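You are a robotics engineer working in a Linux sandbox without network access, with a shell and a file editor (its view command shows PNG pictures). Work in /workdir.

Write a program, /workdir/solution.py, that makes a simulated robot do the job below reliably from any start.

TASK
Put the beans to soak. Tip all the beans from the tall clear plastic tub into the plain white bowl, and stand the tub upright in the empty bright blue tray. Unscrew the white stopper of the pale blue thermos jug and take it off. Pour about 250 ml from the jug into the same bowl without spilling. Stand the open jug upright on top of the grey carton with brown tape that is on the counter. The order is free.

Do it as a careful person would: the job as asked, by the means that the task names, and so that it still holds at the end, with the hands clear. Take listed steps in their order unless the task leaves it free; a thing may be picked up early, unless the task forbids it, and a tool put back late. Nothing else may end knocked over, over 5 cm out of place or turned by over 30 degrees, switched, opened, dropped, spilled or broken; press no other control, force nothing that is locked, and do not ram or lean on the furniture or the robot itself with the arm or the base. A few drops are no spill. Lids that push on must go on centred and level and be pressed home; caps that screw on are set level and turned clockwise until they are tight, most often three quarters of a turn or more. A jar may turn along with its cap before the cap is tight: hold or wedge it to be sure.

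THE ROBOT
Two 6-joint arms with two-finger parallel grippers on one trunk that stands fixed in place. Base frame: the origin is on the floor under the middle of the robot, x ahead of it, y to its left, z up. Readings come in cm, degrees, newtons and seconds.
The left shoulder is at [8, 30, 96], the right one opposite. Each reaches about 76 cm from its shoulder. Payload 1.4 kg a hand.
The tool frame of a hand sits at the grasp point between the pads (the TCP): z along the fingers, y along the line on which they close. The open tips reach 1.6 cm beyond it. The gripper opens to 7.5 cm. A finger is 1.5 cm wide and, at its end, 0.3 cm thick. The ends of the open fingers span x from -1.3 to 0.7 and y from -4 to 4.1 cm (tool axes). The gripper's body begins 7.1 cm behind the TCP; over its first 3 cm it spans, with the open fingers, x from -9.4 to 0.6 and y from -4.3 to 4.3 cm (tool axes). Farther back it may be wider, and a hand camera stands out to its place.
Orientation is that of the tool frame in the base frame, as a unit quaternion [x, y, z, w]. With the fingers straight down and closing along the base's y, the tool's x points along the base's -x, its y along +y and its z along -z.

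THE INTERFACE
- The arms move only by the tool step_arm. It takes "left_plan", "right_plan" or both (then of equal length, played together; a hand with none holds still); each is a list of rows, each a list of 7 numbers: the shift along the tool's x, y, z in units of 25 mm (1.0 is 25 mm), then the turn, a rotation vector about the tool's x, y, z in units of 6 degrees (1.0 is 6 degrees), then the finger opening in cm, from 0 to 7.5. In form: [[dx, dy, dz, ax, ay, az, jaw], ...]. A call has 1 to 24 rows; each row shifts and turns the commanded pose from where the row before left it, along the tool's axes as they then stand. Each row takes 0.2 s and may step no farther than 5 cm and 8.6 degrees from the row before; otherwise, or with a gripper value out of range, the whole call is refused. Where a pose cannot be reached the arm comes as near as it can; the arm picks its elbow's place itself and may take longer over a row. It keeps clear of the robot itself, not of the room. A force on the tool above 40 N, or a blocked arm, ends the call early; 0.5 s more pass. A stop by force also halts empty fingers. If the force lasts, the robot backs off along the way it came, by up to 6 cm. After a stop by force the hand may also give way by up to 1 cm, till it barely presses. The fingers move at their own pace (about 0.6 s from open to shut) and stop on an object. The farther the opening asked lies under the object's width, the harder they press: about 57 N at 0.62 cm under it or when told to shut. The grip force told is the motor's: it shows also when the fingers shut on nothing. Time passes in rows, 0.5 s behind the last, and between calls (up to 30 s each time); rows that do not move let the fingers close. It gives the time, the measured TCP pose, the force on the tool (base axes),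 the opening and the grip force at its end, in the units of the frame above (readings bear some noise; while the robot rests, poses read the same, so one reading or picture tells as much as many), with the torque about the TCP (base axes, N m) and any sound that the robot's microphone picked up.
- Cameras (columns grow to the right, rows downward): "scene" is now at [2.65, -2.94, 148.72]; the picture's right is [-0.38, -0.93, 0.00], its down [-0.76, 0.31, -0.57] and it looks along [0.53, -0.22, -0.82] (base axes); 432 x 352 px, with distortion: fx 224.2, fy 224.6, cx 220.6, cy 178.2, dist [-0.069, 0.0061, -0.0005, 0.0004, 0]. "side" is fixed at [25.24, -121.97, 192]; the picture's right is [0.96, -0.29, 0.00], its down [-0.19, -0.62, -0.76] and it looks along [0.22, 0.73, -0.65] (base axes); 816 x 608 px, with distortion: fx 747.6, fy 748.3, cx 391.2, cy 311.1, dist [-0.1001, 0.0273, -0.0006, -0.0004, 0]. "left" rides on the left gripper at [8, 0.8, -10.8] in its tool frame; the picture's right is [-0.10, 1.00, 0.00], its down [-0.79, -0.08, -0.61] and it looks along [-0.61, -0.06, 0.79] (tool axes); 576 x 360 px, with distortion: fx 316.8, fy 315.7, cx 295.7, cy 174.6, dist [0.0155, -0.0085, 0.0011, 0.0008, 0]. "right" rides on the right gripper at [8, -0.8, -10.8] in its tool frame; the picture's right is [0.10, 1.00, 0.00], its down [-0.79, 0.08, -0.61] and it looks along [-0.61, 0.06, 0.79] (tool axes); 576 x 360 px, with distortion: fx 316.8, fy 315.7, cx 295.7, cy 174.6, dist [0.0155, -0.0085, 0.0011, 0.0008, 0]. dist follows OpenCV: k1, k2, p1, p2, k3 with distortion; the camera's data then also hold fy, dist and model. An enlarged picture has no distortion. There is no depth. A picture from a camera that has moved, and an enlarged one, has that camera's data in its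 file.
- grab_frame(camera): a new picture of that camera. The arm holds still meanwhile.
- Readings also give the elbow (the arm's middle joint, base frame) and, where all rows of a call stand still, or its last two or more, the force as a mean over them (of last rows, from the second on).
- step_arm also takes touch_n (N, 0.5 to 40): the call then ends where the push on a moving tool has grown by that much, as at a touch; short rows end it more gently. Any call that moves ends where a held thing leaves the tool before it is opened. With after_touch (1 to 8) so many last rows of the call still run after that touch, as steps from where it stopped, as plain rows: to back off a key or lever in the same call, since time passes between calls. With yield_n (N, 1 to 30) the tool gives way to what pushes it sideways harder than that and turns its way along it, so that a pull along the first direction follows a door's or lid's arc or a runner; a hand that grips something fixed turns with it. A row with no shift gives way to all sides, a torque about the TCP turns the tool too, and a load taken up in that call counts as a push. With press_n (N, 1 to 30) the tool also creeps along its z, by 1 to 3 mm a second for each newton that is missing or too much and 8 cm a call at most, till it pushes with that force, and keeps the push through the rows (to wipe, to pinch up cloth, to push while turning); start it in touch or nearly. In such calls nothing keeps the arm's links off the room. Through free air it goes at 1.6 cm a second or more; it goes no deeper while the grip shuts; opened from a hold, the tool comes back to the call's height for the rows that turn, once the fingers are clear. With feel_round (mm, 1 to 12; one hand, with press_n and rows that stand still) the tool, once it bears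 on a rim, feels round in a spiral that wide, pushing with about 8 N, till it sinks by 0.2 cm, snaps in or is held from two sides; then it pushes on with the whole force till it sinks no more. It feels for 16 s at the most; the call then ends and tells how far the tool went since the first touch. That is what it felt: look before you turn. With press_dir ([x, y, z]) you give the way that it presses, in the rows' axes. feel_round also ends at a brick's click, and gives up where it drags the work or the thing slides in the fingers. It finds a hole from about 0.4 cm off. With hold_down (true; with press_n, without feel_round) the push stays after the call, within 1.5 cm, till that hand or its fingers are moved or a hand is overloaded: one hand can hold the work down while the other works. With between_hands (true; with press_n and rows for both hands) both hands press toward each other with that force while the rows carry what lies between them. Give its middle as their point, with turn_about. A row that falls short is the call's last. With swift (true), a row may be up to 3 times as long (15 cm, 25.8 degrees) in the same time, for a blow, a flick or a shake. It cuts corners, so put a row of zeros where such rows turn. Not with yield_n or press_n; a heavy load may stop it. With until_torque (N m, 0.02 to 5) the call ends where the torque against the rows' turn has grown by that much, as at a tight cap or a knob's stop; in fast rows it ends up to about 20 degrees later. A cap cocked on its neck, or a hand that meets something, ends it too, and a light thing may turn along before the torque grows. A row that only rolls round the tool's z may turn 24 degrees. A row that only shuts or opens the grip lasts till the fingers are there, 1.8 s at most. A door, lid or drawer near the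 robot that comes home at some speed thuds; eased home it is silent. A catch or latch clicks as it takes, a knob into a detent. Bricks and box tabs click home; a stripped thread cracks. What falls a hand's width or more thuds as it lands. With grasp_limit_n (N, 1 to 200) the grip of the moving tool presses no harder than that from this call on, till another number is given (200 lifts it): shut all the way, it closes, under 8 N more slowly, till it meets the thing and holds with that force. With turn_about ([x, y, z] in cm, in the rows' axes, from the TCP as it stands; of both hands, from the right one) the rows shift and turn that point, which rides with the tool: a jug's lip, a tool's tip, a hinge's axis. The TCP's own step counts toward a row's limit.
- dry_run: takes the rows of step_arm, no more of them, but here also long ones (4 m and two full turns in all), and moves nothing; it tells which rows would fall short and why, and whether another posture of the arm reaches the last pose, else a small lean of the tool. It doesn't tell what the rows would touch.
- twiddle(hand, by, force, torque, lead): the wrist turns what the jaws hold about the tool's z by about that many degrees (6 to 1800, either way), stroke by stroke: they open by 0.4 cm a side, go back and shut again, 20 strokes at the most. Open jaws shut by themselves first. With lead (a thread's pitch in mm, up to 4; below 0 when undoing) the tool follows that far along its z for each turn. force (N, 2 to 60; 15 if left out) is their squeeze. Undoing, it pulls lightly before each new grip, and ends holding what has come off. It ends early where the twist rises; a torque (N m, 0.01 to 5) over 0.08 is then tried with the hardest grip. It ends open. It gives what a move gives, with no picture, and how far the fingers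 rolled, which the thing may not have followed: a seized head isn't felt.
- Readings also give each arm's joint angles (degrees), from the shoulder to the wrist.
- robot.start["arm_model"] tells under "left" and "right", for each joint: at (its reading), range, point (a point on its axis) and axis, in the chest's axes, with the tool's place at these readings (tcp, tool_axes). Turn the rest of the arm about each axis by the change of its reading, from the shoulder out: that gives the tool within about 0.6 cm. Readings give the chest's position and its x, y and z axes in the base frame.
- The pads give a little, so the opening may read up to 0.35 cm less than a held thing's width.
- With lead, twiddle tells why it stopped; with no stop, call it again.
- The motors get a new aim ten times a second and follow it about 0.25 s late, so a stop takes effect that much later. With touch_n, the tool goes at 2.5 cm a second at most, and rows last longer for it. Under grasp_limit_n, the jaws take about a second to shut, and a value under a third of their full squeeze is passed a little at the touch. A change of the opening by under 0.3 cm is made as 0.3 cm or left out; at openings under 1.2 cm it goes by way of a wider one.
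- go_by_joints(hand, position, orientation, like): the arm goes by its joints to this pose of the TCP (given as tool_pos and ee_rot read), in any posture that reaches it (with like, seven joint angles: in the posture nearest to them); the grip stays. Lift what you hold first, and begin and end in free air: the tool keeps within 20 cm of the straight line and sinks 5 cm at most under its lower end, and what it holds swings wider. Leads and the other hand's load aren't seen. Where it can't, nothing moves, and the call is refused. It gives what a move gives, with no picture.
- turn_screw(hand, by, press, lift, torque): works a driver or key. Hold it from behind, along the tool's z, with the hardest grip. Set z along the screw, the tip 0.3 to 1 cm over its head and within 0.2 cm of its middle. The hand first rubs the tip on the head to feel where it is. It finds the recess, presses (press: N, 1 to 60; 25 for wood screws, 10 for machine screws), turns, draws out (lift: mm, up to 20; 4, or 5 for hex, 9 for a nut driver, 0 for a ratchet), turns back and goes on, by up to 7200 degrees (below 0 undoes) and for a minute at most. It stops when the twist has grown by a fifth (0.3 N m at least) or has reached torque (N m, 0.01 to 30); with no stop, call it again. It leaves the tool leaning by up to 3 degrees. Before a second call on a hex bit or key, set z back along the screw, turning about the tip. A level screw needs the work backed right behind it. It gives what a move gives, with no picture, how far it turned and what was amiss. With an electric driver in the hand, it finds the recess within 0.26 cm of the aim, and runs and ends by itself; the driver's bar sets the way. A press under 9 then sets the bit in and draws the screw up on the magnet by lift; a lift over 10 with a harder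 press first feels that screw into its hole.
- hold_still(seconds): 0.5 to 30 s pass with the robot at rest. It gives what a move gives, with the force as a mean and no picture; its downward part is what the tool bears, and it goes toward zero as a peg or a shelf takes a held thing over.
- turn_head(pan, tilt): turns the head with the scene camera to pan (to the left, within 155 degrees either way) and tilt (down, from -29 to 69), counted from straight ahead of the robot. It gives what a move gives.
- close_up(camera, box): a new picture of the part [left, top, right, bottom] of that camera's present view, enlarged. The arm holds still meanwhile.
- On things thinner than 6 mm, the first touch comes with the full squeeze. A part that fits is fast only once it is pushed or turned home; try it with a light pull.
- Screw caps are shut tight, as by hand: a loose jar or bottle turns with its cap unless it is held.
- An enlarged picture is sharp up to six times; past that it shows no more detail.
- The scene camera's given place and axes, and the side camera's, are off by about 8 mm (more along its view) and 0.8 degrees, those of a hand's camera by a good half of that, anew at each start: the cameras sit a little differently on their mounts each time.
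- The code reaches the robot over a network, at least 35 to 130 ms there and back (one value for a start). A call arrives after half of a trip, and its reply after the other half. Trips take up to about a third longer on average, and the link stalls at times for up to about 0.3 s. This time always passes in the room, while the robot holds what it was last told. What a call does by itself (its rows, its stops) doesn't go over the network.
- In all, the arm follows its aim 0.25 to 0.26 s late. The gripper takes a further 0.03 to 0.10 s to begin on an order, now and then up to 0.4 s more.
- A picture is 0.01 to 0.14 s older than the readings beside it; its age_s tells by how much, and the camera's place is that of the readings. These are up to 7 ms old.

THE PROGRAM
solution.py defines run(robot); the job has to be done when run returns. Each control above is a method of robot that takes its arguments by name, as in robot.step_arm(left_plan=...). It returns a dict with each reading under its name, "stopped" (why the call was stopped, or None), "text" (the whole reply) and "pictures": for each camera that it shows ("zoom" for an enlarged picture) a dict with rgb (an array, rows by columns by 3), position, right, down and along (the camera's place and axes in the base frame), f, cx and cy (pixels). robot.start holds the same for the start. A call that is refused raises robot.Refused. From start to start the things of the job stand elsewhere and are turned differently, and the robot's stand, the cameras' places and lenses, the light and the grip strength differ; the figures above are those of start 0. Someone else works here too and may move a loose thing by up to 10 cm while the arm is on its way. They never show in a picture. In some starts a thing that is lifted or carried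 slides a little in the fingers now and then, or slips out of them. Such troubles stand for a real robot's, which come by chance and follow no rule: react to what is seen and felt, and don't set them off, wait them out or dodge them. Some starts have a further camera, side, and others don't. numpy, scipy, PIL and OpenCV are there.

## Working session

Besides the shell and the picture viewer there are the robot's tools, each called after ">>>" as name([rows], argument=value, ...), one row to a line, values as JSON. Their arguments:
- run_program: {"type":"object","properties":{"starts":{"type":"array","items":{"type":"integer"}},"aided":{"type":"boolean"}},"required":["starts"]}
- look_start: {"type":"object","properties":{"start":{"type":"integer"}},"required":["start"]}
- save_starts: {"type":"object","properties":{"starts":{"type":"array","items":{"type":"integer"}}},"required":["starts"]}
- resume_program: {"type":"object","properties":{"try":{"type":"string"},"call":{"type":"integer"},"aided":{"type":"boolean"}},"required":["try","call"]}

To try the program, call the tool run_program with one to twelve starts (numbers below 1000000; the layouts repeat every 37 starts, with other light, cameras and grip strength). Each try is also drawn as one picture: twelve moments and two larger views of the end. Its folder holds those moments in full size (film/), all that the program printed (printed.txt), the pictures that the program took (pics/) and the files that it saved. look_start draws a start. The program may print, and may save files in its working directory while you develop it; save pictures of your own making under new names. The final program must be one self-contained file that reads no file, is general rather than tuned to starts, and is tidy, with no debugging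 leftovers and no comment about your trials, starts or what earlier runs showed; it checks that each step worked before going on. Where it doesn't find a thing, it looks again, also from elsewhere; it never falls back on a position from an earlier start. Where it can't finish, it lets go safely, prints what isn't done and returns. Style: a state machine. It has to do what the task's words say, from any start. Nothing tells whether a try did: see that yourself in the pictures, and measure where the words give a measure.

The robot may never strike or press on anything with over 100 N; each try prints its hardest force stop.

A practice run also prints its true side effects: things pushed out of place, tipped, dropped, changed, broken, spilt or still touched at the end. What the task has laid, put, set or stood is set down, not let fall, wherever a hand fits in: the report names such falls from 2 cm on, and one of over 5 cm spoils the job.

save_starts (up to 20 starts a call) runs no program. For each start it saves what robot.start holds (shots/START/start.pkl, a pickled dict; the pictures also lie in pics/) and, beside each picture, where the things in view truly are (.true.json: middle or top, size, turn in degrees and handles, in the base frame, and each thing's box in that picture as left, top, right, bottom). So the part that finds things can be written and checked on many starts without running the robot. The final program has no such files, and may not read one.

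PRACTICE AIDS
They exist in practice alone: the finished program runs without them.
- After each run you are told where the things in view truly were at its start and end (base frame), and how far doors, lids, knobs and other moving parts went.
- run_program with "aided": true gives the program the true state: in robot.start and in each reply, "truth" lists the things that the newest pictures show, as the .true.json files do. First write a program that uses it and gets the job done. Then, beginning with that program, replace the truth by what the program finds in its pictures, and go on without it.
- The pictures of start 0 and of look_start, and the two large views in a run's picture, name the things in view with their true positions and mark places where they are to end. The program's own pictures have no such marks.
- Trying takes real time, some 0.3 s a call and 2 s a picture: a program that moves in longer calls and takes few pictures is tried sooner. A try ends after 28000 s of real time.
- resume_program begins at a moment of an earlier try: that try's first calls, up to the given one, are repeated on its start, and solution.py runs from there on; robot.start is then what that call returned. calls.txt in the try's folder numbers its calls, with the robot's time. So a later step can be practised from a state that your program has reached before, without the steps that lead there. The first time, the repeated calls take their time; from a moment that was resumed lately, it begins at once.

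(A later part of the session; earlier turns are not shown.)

```bash
cd /workdir && wc -l src/*.py && cat build.sh && cat src/10_head.py src/20_geometry.py src/30_room.py
```

```text
   38 src/10_head.py
  121 src/20_geometry.py
   88 src/30_room.py
  135 src/40_linkage.py
  198 src/50_plans.py
  141 src/60_arm.py
  126 src/70_view.py
  134 src/72_models.py
  104 src/74_eyes.py
  207 src/80_job.py
    9 src/95_truth.py
   82 src/96_aided.py
   36 src/97_exp.py
   94 src/kin.py
 1513 total
#!/bin/bash
cd /workdir; cat $(for n in "$@"; do ls src/${n}_*.py; done) > solution.py; python -m py_compile solution.py && wc -l solution.py
"""Put the beans to soak.

The left hand turns the thermos jug by its stopper and then holds it by its handle, while the right
hand unscrews the stopper and sets it down. The left hand pours until the head camera sees 250 ml in
the bowl and stands the jug on the carton. The right hand tips the beans in and stands the tub in
the tray.

Lengths are in cm, angles in degrees, forces in newtons. Poses are 4 x 4 matrices in the base frame;
most functions take stacks of them, so that many ways to move are weighed at once.
"""
import math
from dataclasses import dataclass, replace

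import cv2
import numpy as np
from scipy.spatial.transform import Rotation

COUNTER = 85.0
COUNTER_EDGE = 28.0

# Round things as (radius, height) profiles over their foot.
JUG_PROFILE = [(6.5, 0.0), (6.5, 17.0), (3.2, 21.7), (3.2, 24.2)]
JUG_LIP = (4.0, 0.0, 24.2)
HANDLE_REACH, HANDLE_RADIUS, HANDLE_LOW, HANDLE_HIGH = 11.65, 0.85, 6.5, 16.2
KNOB_RADIUS, KNOB_TOP = 1.8, 26.6
STOPPER_RADIUS, STOPPER_HEIGHT = 2.45, 4.6
TUB_PROFILE = [(3.1, 0.0), (3.8, 11.0)]
BOWL_RADIUS, BOWL_HEIGHT = 9.5, 8.5
CARTON_SIZE, TAPE_WIDTH = (26.0, 16.0, 9.0), 4.8
TRAY_SIZE, TRAY_FLOOR = (24.3, 31.4, 7.5), (17.9, 25.0, 0.3)

WANTED_ML = 250.0


class Setback(Exception):
    """A step did not work out; the state machine decides what to try next."""


# ---------------------------------------------------------------- geometry

X, Y, Z = np.eye(3)


def vector(x, y, z):
    return np.stack(np.broadcast_arrays(x, y, z), -1).astype(float)


def heading(deg):
    return vector(np.cos(np.radians(deg)), np.sin(np.radians(deg)), 0.0)


def bearing(v):
    return np.degrees(np.arctan2(v[..., 1], v[..., 0]))


def wrap(deg):
    return (deg + 180.0) % 360.0 - 180.0


def length(v):
    return np.linalg.norm(v, axis=-1)


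def dot(a, b):
    return np.sum(a * b, axis=-1)


def scaled(factor, v):
    return np.asarray(factor, float)[..., None] * v


def grid(*axes):
    """Every combination of the values, as one flat array for each axis."""
    return [a.ravel() for a in np.meshgrid(*axes, indexing="ij")]


def shift(v):
    v = np.asarray(v, float)
    pose = np.tile(np.eye(4), v.shape[:-1] + (1, 1))
    pose[..., :3, 3] = v
    return pose


def twist(v):
    v = np.asarray(v, float)
    pose = np.tile(np.eye(4), v.shape[:-1] + (1, 1))
    turns = Rotation.from_rotvec(v.reshape(-1, 3), degrees=True).as_matrix()
    pose[..., :3, :3] = turns.reshape(v.shape[:-1] + (3, 3))
    return pose


def spin(axis, deg):
    return twist(scaled(deg, axis))


def aim(point, yaw, pitch):
    """A tool pose with the fingers along yaw, pitch degrees downward, and the camera underneath."""
    return shift(point) @ spin(Z, yaw) @ spin(Y, 90.0 + np.asarray(pitch))


def origin(pose):
    return pose[..., :3, 3]


def rotvec(pose):
    turns = Rotation.from_matrix(pose[..., :3, :3].reshape(-1, 3, 3))
    return turns.as_rotvec(degrees=True).reshape(pose.shape[:-2] + (3,))


def inverse(pose):
    return np.linalg.inv(pose)


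def carried(pose, points):
    """The points (n x 3) of a body that stands at each of the poses."""
    return points @ np.swapaxes(pose[..., :3, :3], -1, -2) + origin(pose)[..., None, :]


def yaw_of(tool):
    return bearing(tool[..., :3, 1]) - 90.0


def backed(tool, back, up=0.0):
    """The tool pose drawn back level, and raised."""
    return shift(scaled(up, Z) - scaled(back, heading(yaw_of(tool)))) @ tool


def blend(a, b, t):
    """Poses on the straight way from a to b, at the fractions t."""
    a, b = a[..., None, :, :], b[..., None, :, :]
    poses = a @ twist(scaled(t, rotvec(inverse(a) @ b)))
    poses[..., :3, 3] = origin(a) + scaled(t, origin(b) - origin(a))
    return poses


def fractions(n):
    return np.arange(1, n + 1) / n


def steps_between(a, b, cm, deg):
    return max(1, math.ceil(max(length(origin(b) - origin(a)) / cm, length(rotvec(inverse(a) @ b)) / deg)))


def ring(radius, height, n=12):
    return radius * heading(np.arange(n) * 360.0 / n) + height * Z


def radius_at(profile, height):
    radii, heights = np.transpose(profile)
    return np.interp(height, heights, radii)


def skin(profile, spacing=3.0):
    """Points all over a round thing."""
    top = profile[-1][1]
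    heights = np.linspace(0.0, top, math.ceil(top / spacing) + 1)
    return np.vstack([ring(radius_at(profile, h), h, 8) for h in heights])


# ---------------------------------------------------------------- the things and the room they take

@dataclass
class Thing:
    """Where a thing's foot stands. The jug's yaw is the way its spout points, opposite the handle."""
    at: np.ndarray
    yaw: float = 0.0

    @property
    def pose(self):
        return shift(self.at) @ spin(Z, self.yaw)


def solid(middle, low, high, radius=0.0, half=(0.0, 0.0), yaw=0.0):
    """An upright box with rounded edges; with a radius alone, a cylinder."""
    return [middle[0], middle[1], low, high, radius, half[0], half[1], math.radians(yaw)]


def solids_of(name, thing):
    at, foot, ahead = thing.at, thing.at[2], heading(thing.yaw)
    if name == "jug":
        return [solid(at, foot, foot + 19.0, 6.5), solid(at, foot, foot + 24.2, 4.5),
                solid(at, foot, foot + KNOB_TOP, STOPPER_RADIUS),
                solid(at - 9.0 * ahead, foot + 5.6, foot + 17.1, HANDLE_RADIUS, (2.65, 0.0), thing.yaw)]
    if name == "carton":
        return [solid(at, foot, foot + CARTON_SIZE[2], half=np.divide(CARTON_SIZE[:2], 2), yaw=thing.yaw)]
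    if name == "tray":
        walls = []
        for side in range(4):
            outer, inner, span = TRAY_SIZE[side % 2] / 2, TRAY_FLOOR[side % 2] / 2, TRAY_SIZE[1 - side % 2] / 2
            yaw = thing.yaw + 90.0 * side
            walls.append(solid(at + (0.75 * outer + 0.25 * inner) * heading(yaw), foot, foot + TRAY_SIZE[2],
                               half=((outer - inner) / 4, span), yaw=yaw))
        return walls
    radius, height = {"bowl": (BOWL_RADIUS, BOWL_HEIGHT), "tub": TUB_PROFILE[-1],
                      "stopper": (STOPPER_RADIUS, STOPPER_HEIGHT)}[name]
    return [solid(at, foot, foot + height, radius)]


def gap(points, solids):
    """How far each point is from the nearest of the solids; below zero inside one."""
    x, y, z = np.moveaxis(np.asarray(points, np.float32), -1, 0)
    nearest = np.full(x.shape, 99.0, np.float32)
    for mx, my, low, high, radius, hx, hy, yaw in np.asarray(solids, np.float32).reshape(-1, 8):
        u = abs((x - mx) * np.cos(yaw) + (y - my) * np.sin(yaw)) - hx
        v = abs((y - my) * np.cos(yaw) - (x - mx) * np.sin(yaw)) - hy
        side = np.sqrt(np.maximum(u, 0) ** 2 + np.maximum(v, 0) ** 2) + np.minimum(np.maximum(u, v), 0) - radius
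        over = np.maximum(low - z, z - high)
        away = np.sqrt(np.maximum(side, 0) ** 2 + np.maximum(over, 0) ** 2) + np.minimum(np.maximum(side, over), 0)
        nearest = np.minimum(nearest, away)
    return nearest


FURNITURE = [solid((70.0, 0.0), 0.0, COUNTER, half=(45.0, 150.0))]
TRUNK = [solid((3.0, 0.0), 0.0, 86.5, half=(12.5, 42.5)), solid((-5.0, 0.0), 0.0, 160.0, 3.0)]
ARM_BASES = [solid((6.0, y), 0.0, 100.0, 6.0) for y in (-30.0, 30.0)]

JUG_POINTS = np.vstack([skin(JUG_PROFILE), [JUG_LIP],
                        vector(*grid([-HANDLE_REACH - HANDLE_RADIUS, -9.0], [0.0], [5.6, 11.0, 17.1]))])
TUB_POINTS = skin(TUB_PROFILE)
STOPPER_POINTS = skin([(STOPPER_RADIUS, 0.0), (STOPPER_RADIUS, STOPPER_HEIGHT)])


def hand_points(jaw):
    """Points on the fingers, the gripper's body and the camera, in the tool frame."""
    half = jaw / 2
    outline = [(0.7, half + 0.3, 1.6), (-0.7, half + 0.3, 1.6), (0.7, half + 0.9, -1.5), (-3.3, half + 0.9, -1.5),
               (0.7, half + 1.5, -4.3), (-5.8, half + 1.5, -4.3), (0.7, 4.3, -7.1), (-4.4, 4.3, -7.1),
               (-9.4, 4.3, -7.1), (0.7, 4.3, -10.1), (-4.4, 4.3, -10.1), (-9.4, 4.3, -10.1), (0.7, 1.4, -7.1),
               (9.7, 2.9, -9.5), (11.1, 2.9, -11.3), (7.8, 2.9, -13.9), (5.0, 2.0, -12.5)]
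    return np.vstack([outline, np.multiply(outline, (1.0, -1.0, 1.0))])


@dataclass
class Load:
    """What a hand holds: the thing's pose in the tool frame, its points, its weight and where that acts."""
    pose: np.ndarray
    points: np.ndarray
    weight: float = 0.0
    centre: tuple = (0.0, 0.0, 0.0)

    def tool_at(self, pose):
        return pose @ inverse(self.pose)


NO_LOAD = Load(np.eye(4), np.zeros((0, 3)))
```

```bash
cd /workdir && cat src/40_linkage.py src/50_plans.py
```

```text
# ---------------------------------------------------------------- the arm's build, and planning with it

UPPER_ARM, FOREARM, FOREARM_BEND, WRIST, HAND, CRANK = 26.4, 25.22, 13.76, 7.42, 16.6, 4.45
JOINT_LOW = np.array([-148.0, -88.0, FOREARM_BEND + 6.0, -88.0, 2.0, -118.0])
JOINT_HIGH = np.array([173.0, 118.0, 175.0, 88.0, 178.0, 118.0])
STIFFNESS = np.array([80.0, 80.0, 80.0, 12.0, 12.0, 12.0])     # N m per radian
LINK_RADIUS = 3.5


def shortfall(value, wanted):
    return np.maximum(1.0 - value / wanted, 0.0) ** 2


class Linkage:
    """Kinematics of one arm, and the cost of moving it through given poses."""

    def __init__(self, hand):
        self.hand = hand
        self.side = 1.0 if hand == "left" else -1.0
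        self.root = np.array([6.0, 30.0 * self.side, 96.0])

    def solve(self, tool):
        """Joint angles for tool poses; out of reach, the elbow comes out straight."""
        x, z = tool[..., :3, 0], tool[..., :3, 2]
        hub = origin(tool) - HAND * z - CRANK * x - self.root
        yaw = bearing(hub)
        out, across = heading(yaw), heading(yaw + 90.0)
        pitch = (np.arctan2(dot(z, out), z[..., 2]) + np.pi / 2) % (2 * np.pi) - np.pi / 2
        far, high = dot(hub, out) - 2.0 - WRIST * np.sin(pitch), hub[..., 2] - WRIST * np.cos(pitch)
        fold = np.clip((far ** 2 + high ** 2 - UPPER_ARM ** 2 - FOREARM ** 2) / (2 * UPPER_ARM * FOREARM), -1, 1)
        bend = np.arccos(fold)
        lean = np.arctan2(far, high) - np.arctan2(FOREARM * np.sin(bend), UPPER_ARM + FOREARM * fold)
        level = np.cross(across, scaled(np.sin(pitch), out) + scaled(np.cos(pitch), Z))
        roll = np.degrees(np.arctan2(dot(np.cross(level, x), z), dot(level, x)))
        swing = np.degrees(np.arcsin(np.clip(dot(z, across), -1, 1)))
        shoulder, elbow = np.degrees(lean), np.degrees(bend) + FOREARM_BEND
        return np.stack([-self.side * yaw, shoulder, elbow, wrap(np.degrees(pitch) - shoulder - elbow),
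                         90.0 + self.side * swing, -self.side * roll], -1)

    def place(self, q):
        """The tool's pose at these joint angles, with a point on each joint's axis and the axis itself."""
        q = np.moveaxis(q, -1, 0)
        plane = spin(Z, -self.side * q[0])
        out, across = plane[..., :3, 0], plane[..., :3, 1]

        def along(deg):
            return scaled(np.sin(np.radians(deg)), out) + scaled(np.cos(np.radians(deg)), Z)

        shoulder = self.root + 2.0 * out
        elbow = shoulder + UPPER_ARM * along(q[1])
        wrist = elbow + FOREARM * along(q[1] + q[2] - FOREARM_BEND)
        hub = wrist + WRIST * along(q[1] + q[2] + q[3])
        link = shift(hub) @ plane @ spin(Y, q[1] + q[2] + q[3])
        tool = link @ spin(X, -self.side * (q[4] - 90.0)) @ spin(Z, -self.side * q[5]) @ shift((CRANK, 0.0, HAND))
        points = np.stack(np.broadcast_arrays(self.root, shoulder, elbow, wrist, hub, hub), -2)
        axes = np.stack(np.broadcast_arrays(-self.side * Z, across, across, across, -self.side * link[..., :3, 0],
                                            -self.side * tool[..., :3, 2]), -2)
        return tool, points, axes

    def sag(self, q, load):
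        """How far the soft joints give under each newton of the load's weight."""
        tool, points, axes = self.place(q)
        centre = carried(tool @ load.pose, np.array([load.centre]))
        return np.degrees(dot(axes, np.cross((centre - points) / 100.0, Z)) / STIFFNESS)

    def links(self, q):
        """Middles of the balls that enclose the arm from the elbow to the gripper's body."""
        tool, points, axes = self.place(q)
        elbow, wrist, hub = points[..., 2, :], points[..., 3, :], points[..., 4, :]
        motor = hub + 6.0 * self.side * axes[..., 4, :]
        forearm = [elbow + t * (wrist - elbow) for t in np.linspace(0.0, 1.0, 5)]
        return np.stack(forearm + [hub, motor, hub + 4.0 * tool[..., :3, 2]], -2)

    def as_solids(self, tool, jaw):
        balls = [(p, LINK_RADIUS) for p in self.links(self.solve(tool))]
        balls += [(p, 1.0) for p in carried(tool, hand_points(jaw))]
        return [solid(p, p[2] - r, p[2] + r, r) for p, r in balls]

    def clearance(self, tools, solids, jaw, load=NO_LOAD):
        """The least gap of arm, hand and load from the solids, at each pose."""
        points = np.vstack([hand_points(jaw), carried(load.pose, load.points)])
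        hand = gap(carried(tools, points), solids + TRUNK + ARM_BASES).min(-1)
        return np.minimum(hand, gap(self.links(self.solve(tools)), solids + TRUNK).min(-1) - LINK_RADIUS)

    def strain(self, tools, load=NO_LOAD):
        """A cost for each pose: zero in comfort, 1 at a joint's limit, infinite beyond."""
        q = self.solve(tools)
        sag = self.sag(q, load) * load.weight if load.weight else np.zeros(6)
        slack = np.minimum(np.minimum(q, q + sag) - JOINT_LOW, JOINT_HIGH - np.maximum(q, q + sag)).min(-1)
        return np.where(slack > 0, shortfall(slack, 18.0), np.inf)

    def cost(self, paths, solids, jaw, load=NO_LOAD, margin=3.0, least=0.5):
        """A cost for each path (a row of tool poses): its worst strain and its narrowest gap."""
        cost = self.strain(paths, load).max(-1)
        fit = np.isfinite(cost)
        if fit.any():
            room = self.clearance(paths[fit], solids, jaw, load).min(-1)
            cost[fit] += np.where(room > least, 2.0 * shortfall(room, margin), np.inf)
        return cost

    def sweep(self, a, b, n):
        """Poses from a to b that swing round the arm's root."""
        turns = [bearing(origin(pose) - self.root) for pose in (a, b)]
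        flat = [spin(Z, -turn) @ shift(-self.root) @ pose for turn, pose in zip(turns, (a, b))]
        t = fractions(n)
        return shift(self.root) @ spin(Z, scaled(turns[0], 1 - t) + scaled(turns[1], t)) @ blend(*flat, t)

    def route(self, a, b, solids, jaw, load=NO_LOAD):
        """A clear way from a to b: up and in as far as needed, across, and out and down."""
        def stations(pose):
            rise, draw = grid([0.0, 3.0, 7.0, 12.0, 18.0, 26.0], [0.0, 8.0, 18.0])
            return shift(scaled(rise, Z) - scaled(draw, heading(bearing(origin(pose) - self.root)))) @ pose

        def toll(legs, least):
            strain = self.strain(legs, load).max(-1)
            room = self.clearance(legs, solids, jaw, load)
            way = length(np.diff(origin(legs), axis=-2)).sum(-1)
            return strain + way / 40.0 + np.where(room.min(-1) > least, 6.0 * shortfall(room, 5.0).mean(-1), np.inf)

        least = np.minimum(self.clearance(np.stack([a, b]), solids, jaw, load) - 0.4, 1.5)
        first, last = stations(a), stations(b)
        leave, arrive = toll(self.sweep(a, first, 5), least[0]), toll(self.sweep(b, last, 5), least[1])
        i, j = grid(np.flatnonzero(np.isfinite(leave)), np.flatnonzero(np.isfinite(arrive)))
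        costs = leave[i] + arrive[j] + toll(self.sweep(first[i], last[j], 14), least.min()) if len(i) else []
        best = cheapest(costs, f"no clear way for the {self.hand} arm")
        stops = [a, first[i[best]], last[j[best]], b]
        return np.concatenate([self.sweep(p, q, steps_between(p, q, 2.0, 4.0)) for p, q in zip(stops, stops[1:])])


def cheapest(costs, complaint):
    if not np.isfinite(costs).any():
        raise Setback(complaint)
    return int(np.argmin(costs))


# ---------------------------------------------------------------- plans for the single steps

KNOB_GRIP, HANDLE_GRIP = KNOB_TOP - 0.5, 11.5          # heights of the TCP over the jug's foot
KNOB_JAW, HANDLE_JAW, WIDE_JAW = 6.0, 5.0, 7.5
STAND_OFF = 9.0
HEAVY = 4.0
JUG_WEIGHT, JUG_CENTRE = 12.0, (0.0, 0.0, 8.0)
TUB_WEIGHT, TUB_LIP = 1.5, (TUB_PROFILE[-1][0], 0.0, TUB_PROFILE[-1][1])
JUG_TILTS = np.arange(45.0, 101.0, 5.0)
TUB_TILTS = np.arange(35.0, 136.0, 10.0)


def reaching(grasp, rise=1.0):
    """The poses by which a hand comes to a grasp, the grasp last."""
    return backed(grasp[..., None, :, :], STAND_OFF * np.array([1.0, 0.5, 0.0]), rise * np.array([1.0, 0.0, 0.0]))


def knob_grasp(foot, yaw, pitch):
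    return aim(foot + KNOB_GRIP * Z, yaw, pitch) @ shift(0.3 * Z)


def handle_grasp(holder, jug):
    """The fingers take the upright bar of the handle from the side, with the jug towards the other arm."""
    return jug @ aim((-HANDLE_REACH, 0.0, HANDLE_GRIP), 90.0 * holder.side, 10.0) @ shift(1.5 * Z)


def jug_load(jug, tool, weight=JUG_WEIGHT):
    return Load(inverse(tool) @ jug, JUG_POINTS, weight, JUG_CENTRE)


def longest_run(fit):
    """Length and end of the longest run of True along the last axis."""
    runs = np.zeros(fit.shape, int)
    for k in range(fit.shape[-1]):
        runs[..., k] = (runs[..., k - 1] + 1) * fit[..., k]
    return runs.max(-1), runs.argmax(-1)


def hold_cost(holder, turner, at, yaw, solids):
    """How ill the jug stands there for one hand to hold and lift it, and for the other to unscrew it."""
    jug = shift(at) @ spin(Z, yaw)
    grasp = handle_grasp(holder, jug)
    cost = holder.cost(reaching(grasp), solids + FURNITURE, HANDLE_JAW, margin=3.0, least=1.0)
    lifted = shift(scaled([1.0, 12.0], Z)) @ grasp[:, None]
    cost += holder.strain(lifted, jug_load(jug[0], grasp[0], JUG_WEIGHT + 1.0)).max(-1)
    turns = bearing(at - turner.root)[:, None] + np.arange(-60.0, 61.0, 5.0)
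    fit = turner.strain(knob_grasp(at[:, None], turns, 10.0)) < 0.5
    fit &= wrap(holder.side * (turns - yaw[:, None]) - 120.0) > 0
    stroke = 5.0 * (longest_run(fit)[0] - 1)
    return cost + np.where(stroke >= 50.0, 6.0 * shortfall(stroke, 90.0), np.inf)


def plan_jug_move(holder, turner, jug, solids, bare):
    """A way to carry the jug by its knob towards a good stand: the grasp and the jug's poses."""
    x, y, swing = grid(np.arange(COUNTER_EDGE + 9.0, 60.0, 2.5), jug.at[1] + np.arange(-35.0, 36.0, 2.5),
                       np.arange(-110.0, -59.0, 12.5))
    at = vector(x, y, COUNTER)
    yaw = bearing(at - holder.root) + holder.side * swing
    room = gap(carried(shift(at) @ spin(Z, yaw), JUG_POINTS), solids).min(-1)
    keep = (room > 2.5) & bare(at, 7.5)
    at, yaw = at[keep], yaw[keep]
    cost = hold_cost(holder, turner, at, yaw, solids) + shortfall(room[keep], 6.0) + length(at - jug.at) / 60.0
    turn = wrap(yaw - jug.yaw)
    at, turn, cost = np.vstack([at, at]), np.append(turn, turn - 360.0 * np.sign(turn)), np.tile(cost, 2)
    moves = np.maximum(np.ceil(abs(turn) / 110.0), 1.0)
    cost += 0.6 * moves + abs(turn) / 400.0
    t = np.linspace(0.0, 1.0, 11)
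    hung = Load(np.eye(4), NO_LOAD.points, JUG_WEIGHT + 1.0)
    yaws, pitches = grid(bearing(jug.at - holder.root) + np.arange(-90.0, 91.0, 7.5), [20.0, 30.0])
    grasps = knob_grasp(jug.at, yaws, pitches)
    taking = holder.cost(reaching(grasps), solids + solids_of("jug", jug)[3:], KNOB_JAW)
    for k in np.argsort(cost)[:min(400, np.isfinite(cost).sum())]:
        for lead in (1.0, 2.0):
            feet = jug.at + scaled(np.minimum(lead * t, 1.0), at[k] - jug.at) + 1.5 * Z
            path = shift(feet) @ spin(Z, jug.yaw + turn[k] / moves[k] * t ** lead)
            rest = shift(feet[-1]) @ spin(Z, jug.yaw + turn[k] * np.linspace(1.0 / moves[k], 1.0, 11))
            room = gap(carried(np.concatenate([path, rest]), JUG_POINTS), solids).min(-1)
            if room.min() < min(2.5, room[0] - 0.3):
                continue
            tools = path @ (inverse(jug.pose) @ grasps)[:, None]
            costs = taking + holder.cost(tools, solids, KNOB_JAW, hung) + holder.strain(backed(tools[:, -1], 5.0, 2.0))
            if costs.min() < 1.5:
                return grasps[np.argmin(costs)], path
    raise Setback("found no way to turn the jug's handle towards a hand")


def plan_strokes(turner, foot, solids):
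    """The pitch and the first and last yaw of the strokes on the knob."""
    pitches = np.array([20.0, 15.0, 10.0])
    yaws = bearing(foot - turner.root) + np.arange(-70.0, 71.0, 4.0)
    tools = knob_grasp(foot, yaws, pitches[:, None])
    paths = np.stack([tools, backed(tools, 0.0, 2.0)], -3)
    count, end = longest_run(turner.cost(paths, solids, KNOB_JAW, margin=4.0) < 0.5)
    best = int(np.argmax(np.minimum(count, 21)))
    if count[best] < 9:
        raise Setback("there is no room to turn the stopper")
    spare = max(count[best] - 23, 0) // 2
    return pitches[best], yaws[end[best] - count[best] + 1 + spare], yaws[end[best] - spare]


def plan_stopper_place(turner, load, solids, bare):
    """The tool pose that stands the stopper on a bare part of the counter, away from the work."""
    x, y, swing = grid(np.arange(COUNTER_EDGE + 7.0, 56.0, 4.0), turner.root[1] + np.arange(-40.0, 41.0, 4.0),
                       [-30.0, 0.0, 30.0])
    at = vector(x, y, COUNTER)
    room = gap(at + Z, solids)
    keep = (room > 6.0) & bare(at, 5.0)
    at, room = at[keep], room[keep]
    tools = aim(at, bearing(at - turner.root) + swing[keep], 33.0)
    lowest = carried(tools @ load.pose, load.points)[..., 2].min(-1)
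    tools = shift(scaled(COUNTER - lowest, Z)) @ tools
    paths = backed(tools[:, None], np.array([0.0, 0.0, 4.0]), np.array([0.0, 8.0, 4.0]))
    costs = turner.cost(paths, solids, KNOB_JAW, load, margin=5.0) + 2.0 * shortfall(room, 22.0)
    return tools[cheapest(costs + abs(at[:, 1] - turner.root[1]) / 200.0, "found no place for the stopper")]


def pouring(arm, load, lip, spot, yaw, roll, tilts, solids, jaw, margin):
    """Paths that tilt the held vessel towards each yaw with its lip over the spot, as low as is safe."""
    vessel = (shift(spot[:, None]) @ spin(Z, yaw[:, None]) @ spin(Y, tilts) @ shift(np.negative(lip))
              @ spin(Z, roll[:, None]))
    tools = load.tool_at(vessel)
    hopeful = np.isfinite(arm.strain(tools[:, -1]))
    for _ in range(5):
        tools[hopeful, :, 2, 3] += np.maximum(margin - arm.clearance(tools[hopeful], solids, jaw, load), 0.0)
    return tools


def pour_options(holder, load, bowl, solids, eye):
    """Tool poses for the jug at each of JUG_TILTS, with costs; the head camera has to see into the bowl."""
    yaws = holder.side * np.arange(-180.0, -19.0, 5.0)
    spots = bowl.at + (BOWL_HEIGHT + 4.0) * Z - 2.5 * heading(yaws)
    tools = pouring(holder, load, JUG_LIP, spots, yaws, 0.0 * yaws, JUG_TILTS, solids + FURNITURE, 2.0, 3.0)
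    hidden = shortfall(abs(wrap(yaws + 180.0 - bearing(eye - bowl.at))), 100.0)
    fall = carried(tools @ load.pose, np.array([JUG_LIP]))[:, JUG_TILTS >= 70.0, 0, 2].mean(-1) - spots[:, 2]
    return tools, holder.cost(tools, solids, 2.0, load) + 6.0 * hidden + fall / 5.0


def carton_options(holder, load, carton, solids):
    """Tool poses that stand the jug on the carton, with costs that favour its middle."""
    u, v, swing = grid(np.arange(-6.0, 6.1, 1.5), [-1.0, 0.0, 1.0], np.arange(-130.0, -29.0, 10.0))
    at = carried(carton.pose, vector(u, v, CARTON_SIZE[2]))
    tools = load.tool_at(shift(at) @ spin(Z, bearing(at - holder.root) + holder.side * swing))
    return tools, (holder.strain(backed(tools[:, None], 0.0, np.array([0.0, 4.0])), load).max(-1)
                   + holder.cost(reaching(tools), solids + FURNITURE, HANDLE_JAW, margin=2.5)
                   + (u / 7.0) ** 2 + (v / 1.5) ** 2)


def tub_grasp(foot, yaw, pitch):
    """The fingers take the tub from the side, as low as the camera under them allows."""
    camera = -carried(aim(np.zeros(3), 0.0, pitch), hand_points(WIDE_JAW))[..., 2].min(-1)
    return aim(foot + scaled(np.maximum(camera + 1.2, 4.5), Z), yaw, pitch)


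def tub_load(tub, tool, weight=TUB_WEIGHT):
    return Load(inverse(tool) @ tub, TUB_POINTS, weight, (0.0, 0.0, 3.0))


def tipping_options(arm, load, bowl, solids):
    """Paths that tip the tub over the bowl, with their costs. The tub's yaw is that of the fingers."""
    swing, roll = grid(np.arange(-130.0, 131.0, 10.0), np.arange(-105.0, 106.0, 15.0))
    yaws = bearing(bowl.at - arm.root) + swing - roll
    spots = bowl.at + (BOWL_HEIGHT + 1.5) * Z - 1.5 * heading(yaws)
    tools = pouring(arm, load, TUB_LIP, spots, yaws, roll, TUB_TILTS, solids + FURNITURE, WIDE_JAW, 1.8)
    fall = carried(tools @ load.pose, load.points)[..., 2].min(-1)[:, TUB_TILTS >= 90.0].mean(-1) - spots[:, 2]
    return tools, arm.cost(tools, solids + FURNITURE, WIDE_JAW, load, margin=1.5) + fall / 4.0 + abs(roll) / 200.0


def tray_options(arm, load, tray, solids):
    """Paths from over the rim down to the tray's floor, with their costs. Leaning back adds reach."""
    u, v, swing, lean = grid(np.linspace(-1.0, 1.0, 11), np.linspace(-1.0, 1.0, 15), [-15.0, 0.0, 15.0],
                             [0.0, 4.0, 8.0])
    half = np.divide(TRAY_FLOOR[:2], 2) - TUB_PROFILE[0][0]
    at = carried(tray.pose, vector(u * half[0], v * half[1], TRAY_FLOOR[2]))
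    wall = np.minimum((1 - abs(u)) * half[0], (1 - abs(v)) * half[1])
    leans = lean[:, None] + np.array([16.0, 6.0, 0.0])
    feet = at[:, None] + scaled(np.array([9.5, 4.0, 0.0]) + leans / 18.0, Z)
    paths = load.tool_at(shift(feet) @ spin(Z, (bearing(at - arm.root) + swing)[:, None]) @ spin(Y, -leans))
    costs = arm.cost(paths, solids + FURNITURE, WIDE_JAW, margin=2.0, least=0.2)
    return paths, costs + 2.0 * shortfall(wall, 3.5) + (lean / 10.0) ** 2


def plan_tub_grasp(arms, tub, uses, solids):
    """The arm and the grasp that are best for taking the tub and for all its uses (option functions)."""
    options, totals = [], []
    for arm in arms:
        for pitch in (23.0, 27.0, 32.0):
            grasps = tub_grasp(tub.at, bearing(tub.at - arm.root) + np.arange(-90.0, 91.0, 7.5), pitch)
            paths = np.concatenate([reaching(grasps, 2.0), backed(grasps, 0.0, 6.0)[:, None]], 1)
            costs = arm.cost(paths, solids, WIDE_JAW, margin=4.0, least=1.0)
            load = tub_load(shift(tub.at), tub_grasp(tub.at, 0.0, pitch))
            total = costs.min() + (32.0 - pitch) / 15.0
            for use in uses:
                total += use(arm, load)[1].min() if np.isfinite(total) else 0.0
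            options.append((arm, grasps[np.argmin(costs)]))
            totals.append(total)
    return options[cheapest(totals, "found no grasp on the tub")]
```

```bash
cd /workdir && cat src/60_arm.py src/70_view.py src/72_models.py
```

```text
# ---------------------------------------------------------------- driving an arm

class Arm(Linkage):
    """Drives one arm, with poses as the head camera sees them.

    The bias is what the arm reads beyond that. Its joints are soft, so the command leads the goal by the
    load's sag and by a trim. Under the jug that lead is so long that step_arm takes the arm for blocked and
    lets it sink, so heavy loads go by short joint moves.
    """

    def __init__(self, robot, hand):
        super().__init__(hand)
        self.robot = robot
        self.bias = np.zeros(3)
        self.read(robot.start)
        self.command = self.goal = self.pose
        self.trim = np.zeros(6)
        self.load = NO_LOAD
        self.jaw = WIDE_JAW
        self.home = aim((15.0, 62.0 * self.side, 112.0), 72.0 * self.side, 30.0)

    def read(self, reply):
        self.pose = shift(reply[f"{self.hand}_tool_pos"] - self.bias)
        self.pose[:3, :3] = Rotation.from_quat(reply[f"{self.hand}_ee_rot"]).as_matrix()
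        self.opening = reply[f"{self.hand}_opening"]
        if reply.get("stopped"):
            self.command = self.goal = self.pose
            raise Setback(f"the {self.hand} arm was {reply['stopped']}")

    @property
    def held(self):
        """The pose of what the hand holds."""
        return self.pose @ self.load.pose

    @property
    def parked(self):
        return length(origin(self.goal) - origin(self.home)) < 1.0

    def correct(self, offset):
        """Take note that the hand is truly that far from where it was thought to be."""
        self.bias, self.root = self.bias - offset, self.root + offset
        self.pose, self.goal, self.command = shift(offset) @ np.stack([self.pose, self.goal, self.command])

    def lead(self, goals, share):
        """The joint angles to command for the goals, bearing that share of the load's weight."""
        q = self.solve(goals)
        return np.clip(q + self.load.weight * share * self.sag(q, self.load) + self.trim, JOINT_LOW, JOINT_HIGH)

    def hop(self, goal, share=1.0):
        """A short move by the joints. It also sets the command anew, which rows can only shift."""
        q = self.lead(goal, share)
        command = self.place(q)[0]
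        try:
            reply = self.robot.go_by_joints(hand=self.hand, position=(origin(command) + self.bias).tolist(),
                                            orientation=Rotation.from_matrix(command[:3, :3]).as_quat().tolist(),
                                            like=np.insert(q, 2, 0.0).tolist())
        except self.robot.Refused as refusal:
            raise Setback(f"the {self.hand} arm cannot go there: {refusal}") from None
        self.command, self.goal = command, goal
        self.read(reply)

    def play(self, rows, **options):
        for first in range(0, len(rows), 24):
            self.read(self.robot.step_arm(**{f"{self.hand}_plan": rows[first:first + 24]}, **options))

    def follow(self, goals):
        """Go through the goals, one a row or one a hop."""
        if self.load.weight > HEAVY:
            for goal in goals:
                self.hop(goal)
            return
        rows = []
        for target in self.place(self.lead(np.asarray(goals), 1.0))[0]:
            for pose in blend(self.command, target, fractions(steps_between(self.command, target, 4.8, 8.4))):
                step = inverse(self.command) @ pose
                rows.append([float(v) for v in (*origin(step) / 2.5, *rotvec(step) / 6.0, self.jaw)])
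                self.command = pose
        self.goal = goals[-1]
        self.play(rows)

    def glide(self, goal, cm=1.5, deg=4.0):
        self.follow(blend(self.goal, goal, fractions(steps_between(self.goal, goal, cm, deg))))

    def travel(self, goal, solids):
        path = self.route(self.goal, goal, solids + FURNITURE, self.jaw, self.load)
        self.follow(path if 0.0 < self.load.weight <= HEAVY else path[::-2][::-1])

    def settle(self, within=0.3, tries=3):
        """Trim the command until the tool rests at its goal."""
        for attempt in range(tries):
            miss = inverse(self.pose) @ self.goal
            if length(origin(miss)) < within and length(rotvec(miss)) < 5.0 * within:
                return
            if length(origin(miss)) < 3.0 or attempt:
                self.trim = np.clip(self.trim + 0.8 * (self.solve(self.goal) - self.solve(self.pose)), -2.5, 2.5)
            self.hop(self.goal)

    def relax(self, times=1):
        """Stop pushing against what the hand holds or touches."""
        self.trim = np.zeros(6)
        for _ in range(times):
            self.hop(self.pose)

    def set_jaw(self, jaw, squeeze=200):
        self.jaw = jaw
        self.play([[0.0] * 6 + [jaw]] * 3, grasp_limit_n=squeeze)

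    def lift(self, load, rise):
        """Take up a heavy load and raise it. Its weight is found from how far the arm stays behind."""
        self.load = load
        goal = shift(rise * Z) @ self.goal
        for pose, share in zip(blend(self.goal, goal, fractions(5)), fractions(5)):
            self.hop(pose, share)
        give = np.radians(self.sag(self.solve(goal), load)) ** 2 @ STIFFNESS * 100.0
        for _ in range(5):
            wanted, reached = carried(np.stack([goal, self.pose]) @ load.pose, np.array([load.centre]))[:, 0, 2]
            if abs(wanted - reached) < 0.6:
                break
            load.weight = float(np.clip(load.weight + 0.8 * (wanted - reached) / give, 5.0, 15.0))
            self.hop(goal)

    def land(self, goal):
        """Lower the load on to what is under the goal, and take the hand's push and pull off it."""
        self.glide(shift(1.5 * Z) @ goal, 2.0)
        self.settle(0.5, 2)
        if self.load.weight > HEAVY:
            for share in 1.0 - fractions(10):
                self.hop(shift(1.5 * share * Z) @ goal, share)
        else:
            for depth in (0.5, 1.3, 2.1, 2.9, 3.7):
                self.glide(shift(-depth * Z) @ goal, 0.4)
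                if origin(self.pose)[2] - origin(self.goal)[2] > 1.2:
                    break
        self.load = replace(self.load, weight=0.0)
        self.relax(2)

    def release(self, jaw):
        self.load = NO_LOAD
        self.set_jaw(jaw)


# ---------------------------------------------------------------- pictures, and fitting outlines to them

class View:
    """A picture with its camera."""

    def __init__(self, picture, mount=np.eye(4)):
        self.rgb = np.asarray(picture["rgb"], np.float32)
        self.pose = shift(picture["position"])
        self.pose[:3, :3] = np.transpose([picture[name] for name in ("right", "down", "along")])
        self.pose = self.pose @ mount
        self.eye = origin(self.pose)
        self.focal = np.array([picture["f"], picture.get("fy", picture["f"])])
        self.centre = np.array([picture["cx"], picture["cy"]])
        self.bend = picture.get("dist", (0.0, 0.0))[:2]
        self.size = np.array(self.rgb.shape[1::-1])
        self.fields = {}

    def pixels(self, points):
        local = (points - self.eye) @ self.pose[:3, :3]
        flat = local[..., :2] / np.maximum(local[..., 2:], 0.1)
        square = np.minimum(dot(flat, flat), 3.0)
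        return self.centre + self.focal * scaled(1.0 + square * (self.bend[0] + square * self.bend[1]), flat)

    def shows(self, points, margin=0.0):
        pixels = self.pixels(points)
        return ((pixels >= margin) & (pixels <= self.size - 1 - margin)).all(-1)

    def read(self, image, pixels):
        """The image's values at the pixels; zero outside it."""
        rows = pixels.reshape(-1, pixels.shape[-2], 2).astype(np.float32)
        values = [cv2.remap(image, rows[k:k + 30000], None, cv2.INTER_LINEAR) for k in range(0, len(rows), 30000)]
        return np.concatenate(values).reshape(pixels.shape[:-1] + image.shape[2:])

    def edges(self, blur):
        """Thin edges as vectors at twice the angle of their normals, blurred; about 1 long on a clear edge."""
        if not self.fields:
            tone = cv2.GaussianBlur(np.log(self.rgb + 25.0), (0, 0), 1.0)
            down, right = np.gradient(tone, axis=(0, 1))
            field = ((right + 1j * down) ** 2).sum(-1)
            power, normal = abs(field).astype(np.float32), np.exp(0.5j * np.angle(field))
            here = np.dstack(np.meshgrid(*map(np.arange, self.size)))
            step = np.dstack([normal.real, normal.imag])
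            crest = power >= np.maximum(self.read(power, here + step), self.read(power, here - step))
            field *= crest / (power + 0.02 ** 2)
            self.fields[0.0] = np.dstack([field.real, field.imag]).astype(np.float32)
        if blur not in self.fields:
            self.fields[blur] = cv2.GaussianBlur(self.fields[0.0], (0, 0), blur) * 2.5 * blur
        return self.fields[blur]

    def eye_of(self, pose):
        """Where the camera is in the frame of a thing at that pose."""
        return carried(inverse(pose), self.eye[None])[0]

    def match(self, poses, outline, blur):
        """For each pose, the share of the outline that lies on edges of the picture."""
        starts, ends = (self.pixels(carried(poses, outline[:, k])) for k in (0, 1))
        right, down = np.moveaxis(ends - starts, -1, 0)
        field = self.read(self.edges(blur), (starts + ends) / 2)
        agreement = (field[..., 0] * (down ** 2 - right ** 2) - 2.0 * field[..., 1] * right * down)
        return np.clip(agreement / (right ** 2 + down ** 2 + 1e-9), -0.2, 1.0).mean(-1)

    def fit(self, model, pose, spread, pivot=(0.0, 0.0, 0.0)):
        """The pose near the given one at which the model's outline matches best, and that match.

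        The spread says how far to search: three shifts, then three turns about the pivot, in the model's axes.
        """
        def posed(steps):
            return pose @ shift(pivot + steps[..., :3]) @ twist(steps[..., 3:]) @ shift(np.negative(pivot))

        spread, dice = np.asarray(spread, float), np.random.default_rng(0)
        reach = self.focal[0] * spread[:3].max() / length(carried(pose, np.array([pivot]))[0] - self.eye)
        trials = dice.uniform(-1.0, 1.0, (4000, 6)) * [1.0, 1.0, 1.0, 0.5, 0.5, 0.5]
        best = np.zeros((1, 6))
        for blur in np.geomspace(max(reach / 9.0, 1.5), 1.2, 6).round(1).repeat(2):
            outline = model(self.eye_of(posed(best[0] * spread)))
            scores = self.match(posed(trials * spread), outline, blur) - 0.01 * dot(trials, trials)
            best = trials[np.argsort(-scores)[:40]]
            parents = best[dice.integers(40, size=(3, 600))]
            trials = parents[0] + 0.6 * (parents[1] - parents[2]) + dice.normal(size=(600, 6)) * blur / reach / 2.0
            trials = np.vstack([best, np.clip(trials, -1.2, 1.2)])
        pose = posed(best[0] * spread)
        return pose, float(self.match(pose[None], outline, 1.5)[0])


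# Outlines are short strokes (n x 2 ends x 3) in a thing's own frame, as seen from an eye in that frame.

def strokes(corners, spacing):
    """Strokes of about that length along a line through the corners."""
    corners = np.asarray(corners, float)
    way = np.append(0.0, np.cumsum(length(np.diff(corners, axis=0))))
    marks = np.linspace(0.0, way[-1], max(round(way[-1] / spacing), 1) + 1)
    points = np.transpose([np.interp(marks, way, axis) for axis in corners.T])
    return np.stack([points[:-1], points[1:]], 1)


def hoop(radius, height, spacing):
    return strokes(ring(radius, height, 48)[np.arange(-1, 48)], spacing)


def flanks(profile, eye, spacing):
    """Where the sight lines graze a round thing."""
    found = [np.zeros((0, 2, 3))]
    for (r0, h0), (r1, h1) in zip(profile, profile[1:]):
        cosine = (r0 + (r1 - r0) / (h1 - h0) * (eye[2] - h0)) / length(eye[:2])
        for side in (-1.0, 1.0) if abs(cosine) < 1.0 else ():
            out = heading(bearing(eye) + side * math.degrees(math.acos(cosine)))
            found.append(strokes([r0 * out + h0 * Z, r1 * out + h1 * Z], spacing))
    return np.concatenate(found)


def tube(corners, radius, eye, spacing):
    core = strokes(corners, spacing)
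    across = np.cross(core[:, 1] - core[:, 0], core[:, 0] - eye)
    across = scaled(radius / length(across), across)[:, None]
    return np.concatenate([core + across, core - across])


def unhidden(outline, profile, eye):
    """The strokes that the round thing with this profile does not hide."""
    middles = outline.mean(1)
    rays = scaled(1.0 / length(eye - middles), eye - middles)
    probes = middles[:, None] + scaled(np.geomspace(0.5, 22.0, 24), rays[:, None])
    radii, heights = np.transpose(profile)
    return outline[(length(probes[..., :2]) > np.interp(probes[..., 2], heights, radii, 0.0, 0.0) - 0.12).all(-1)]


FINGER = [(-4.03, 3.75, -3.54), (-1.45, 3.75, 0.42), (-0.3, 3.75, 1.53), (0.71, 3.75, 1.38), (0.71, 4.0, 1.28),
          (0.71, 4.46, -1.32), (0.71, 5.49, -3.74)]
JUG_SHAPE = [(6.5, 1.05), (6.5, 16.7), (5.6, 18.2), (4.7, 18.8), (4.6, 19.5), (3.15, 21.2), (3.15, 24.2)]
KNOB_SHAPE = [(1.6, 24.2), (1.6, 24.6), (1.9, 25.9), (1.3, 26.35)]
SPOUT = [(2.4, 2.05), (3.55, 0.7), (3.8, 0.0), (3.55, -0.7), (2.4, -2.05)]
HANDLE = [(-6.5, 0.0, 16.55), (-10.6, 0.0, 16.2), (-11.65, 0.0, 14.8), (-11.65, 0.0, 7.7), (-10.8, 0.0, 6.4),
          (-6.5, 0.0, 4.0)]


def fingers_outline(eye):
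    finger = strokes(FINGER, 0.3)
    return np.concatenate([finger, finger * (1.0, -1.0, 1.0)])


def neck_outline(eye, spacing):
    (radius, low), (_, high) = JUG_SHAPE[-2:]
    rim = np.vstack([radius * heading(np.arange(45.0, 316.0, 10.0)), vector(*np.transpose(SPOUT[::-1]), 0.0)])
    turn = wrap(bearing(rim - eye) - bearing(-eye))
    parts = [strokes(np.vstack([rim, rim[:1]]) + z * Z, spacing) for z in (low, high)]
    parts += [strokes([rim[k] + low * Z, rim[k] + high * Z], spacing / 2) for k in (turn.argmin(), turn.argmax())]
    parts += [flanks(KNOB_SHAPE, eye, spacing / 2), hoop(*KNOB_SHAPE[2], spacing), hoop(*KNOB_SHAPE[3], spacing)]
    return unhidden(np.concatenate(parts), JUG_SHAPE + KNOB_SHAPE, eye)


def top_outline(eye):
    return np.concatenate([neck_outline(eye, 0.35), unhidden(flanks(JUG_SHAPE[1:-1], eye, 0.5), JUG_SHAPE, eye)])


def handle_outline(eye):
    parts = [tube(HANDLE, HANDLE_RADIUS, eye, 0.4), flanks(JUG_SHAPE[:2], eye, 0.6)]
    return unhidden(np.concatenate(parts), JUG_SHAPE, eye)


def body_outline(eye):
    parts = [flanks(JUG_SHAPE[:-1], eye, 0.8), hoop(*JUG_SHAPE[0], 0.8)]
    return np.concatenate([unhidden(np.concatenate(parts), JUG_SHAPE, eye), neck_outline(eye, 0.8)])


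def jug_outline(eye):
    return np.concatenate([body_outline(eye), unhidden(tube(HANDLE, HANDLE_RADIUS, eye, 0.8), JUG_SHAPE, eye)])


def tub_outline(eye):
    foot = unhidden(hoop(*TUB_PROFILE[0], 0.6), TUB_PROFILE, eye)
    return np.concatenate([flanks(TUB_PROFILE, eye, 0.4), hoop(*TUB_PROFILE[-1], 0.5), foot])


def bowl_outline(eye):
    return hoop(BOWL_RADIUS, BOWL_HEIGHT, 0.6)


def corners(size, height):
    return vector([1.0, -1.0, -1.0, 1.0, 1.0], [1.0, 1.0, -1.0, -1.0, 1.0], 0.0) * size / 2 + height * Z


def carton_outline(eye):
    top, foot = corners(CARTON_SIZE, CARTON_SIZE[2]), corners(CARTON_SIZE, 0.0)
    lines = [top] + [[top[0] * (1, 0, 1) + side * TAPE_WIDTH * Y, top[1] * (1, 0, 1) + side * TAPE_WIDTH * Y]
                     for side in (-0.5, 0.5)]
    for k in range(4):
        middle = (foot[k] + foot[k + 1]) / 2
        if dot(eye - middle, middle) > 0:
            lines.append([top[k], foot[k], foot[k + 1], top[k + 1]])
    return np.concatenate([strokes(line, 1.2) for line in lines])


def tray_outline(eye):
    rim = corners(TRAY_SIZE, TRAY_SIZE[2] - 0.4)
    return np.concatenate([strokes([0.92 * a + 0.08 * b, 0.08 * a + 0.92 * b], 1.0) for a, b in zip(rim, rim[1:])])


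@dataclass
class Look:
    """How a thing looks: its outline, and where it has which colour (a round thing with x towards the eye)."""
    outline: callable
    patches: dict
    middle: float
    reach: float
    least_match: float
    boxy: bool = False


LOOKS = {
    "jug": Look(jug_outline, {"pale blue": vector(*grid([5.0], [-4.0, 0.0, 4.0], [4.0, 9.0, 14.0, 18.0]))},
                13.0, 19.0, 0.4),
    "bowl": Look(bowl_outline, {"white": ring(7.8, BOWL_HEIGHT)}, 7.0, 12.0, 0.5),
    "tray": Look(tray_outline, {"bright blue": vector(*grid([-10.0, 0.0, 10.0], [-14.0, -5.0, 5.0, 14.0], [7.5]))},
                 5.0, 23.0, 0.4, True),
    "carton": Look(carton_outline, {"tape": vector(np.linspace(-11.0, 11.0, 9), 0.0, 9.0),
                                    "light grey": vector(*grid([-10.0, -6.0, 6.0, 10.0], [-5.0, 5.0], [9.0]))},
                   6.0, 20.0, 0.35, True),
    "tub": Look(tub_outline, {"milky": vector(*grid([2.5], [-1.7, 0.0, 1.7], [2.0, 6.0, 10.0]))}, 5.5, 10.0, 0.45),
}

# log(blue / red), log(green / red) and log(brightness), and how far each may be off
COLOURS = {
    "pale blue": ((0.16, 0.13, 5.1), (0.1, 0.09, 0.5)),
    "white": ((0.0, 0.0, 5.5), (0.09, 0.08, 0.25)),
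    "bright blue": ((0.78, 0.49, 5.0), (0.25, 0.18, 0.6)),
    "tape": ((-0.75, -0.19, 4.9), (0.22, 0.1, 0.4)),
    "light grey": ((0.02, 0.03, 5.35), (0.09, 0.08, 0.35)),
    "milky": ((-0.05, -0.04, 4.85), (0.12, 0.1, 0.3)),
    "counter": ((-0.43, -0.41, 4.5), (0.2, 0.18, 0.7)),
}


def likeness(view, colour):
    """How much each pixel is like the colour, from 0 to 1."""
    red, green, blue = np.moveaxis(np.log(cv2.GaussianBlur(view.rgb, (0, 0), 0.8) + 5.0), -1, 0)
    tones = np.dstack([blue - red, green - red, (red + green + blue) / 3.0])
    middle, spread = COLOURS[colour]
    return np.exp(-0.5 * length((tones - middle) / spread) ** 2).astype(np.float32)


def candidates(view, name, places):
    """Poses at the places where the wide picture looks most like the thing, the best first."""
    look = LOOKS[name]
    if look.boxy:
        poses = (shift(places[:, None]) @ spin(Z, np.arange(0.0, 180.0, 10.0))).reshape(-1, 4, 4)
    else:
        poses = shift(places) @ spin(Z, bearing(view.eye - places))
    scores = np.mean([view.read(likeness(view, colour), view.pixels(carried(poses, points))).mean(-1)
                      for colour, points in look.patches.items()], 0)
    keep = np.argsort(-scores)[:2500]
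    poses, scores = poses[keep], scores[keep]
    eye = vector(0.0 if look.boxy else 50.0, 0.0, view.eye[2] - COUNTER)
    scores *= 0.15 + view.match(poses, look.outline(eye), 2.0)
    for _ in range(3):
        if scores.max() > 0.08:
            best = poses[np.argmax(scores)]
            scores[length(origin(poses) - origin(best)) < 8.0] = 0.0
            yield best
```

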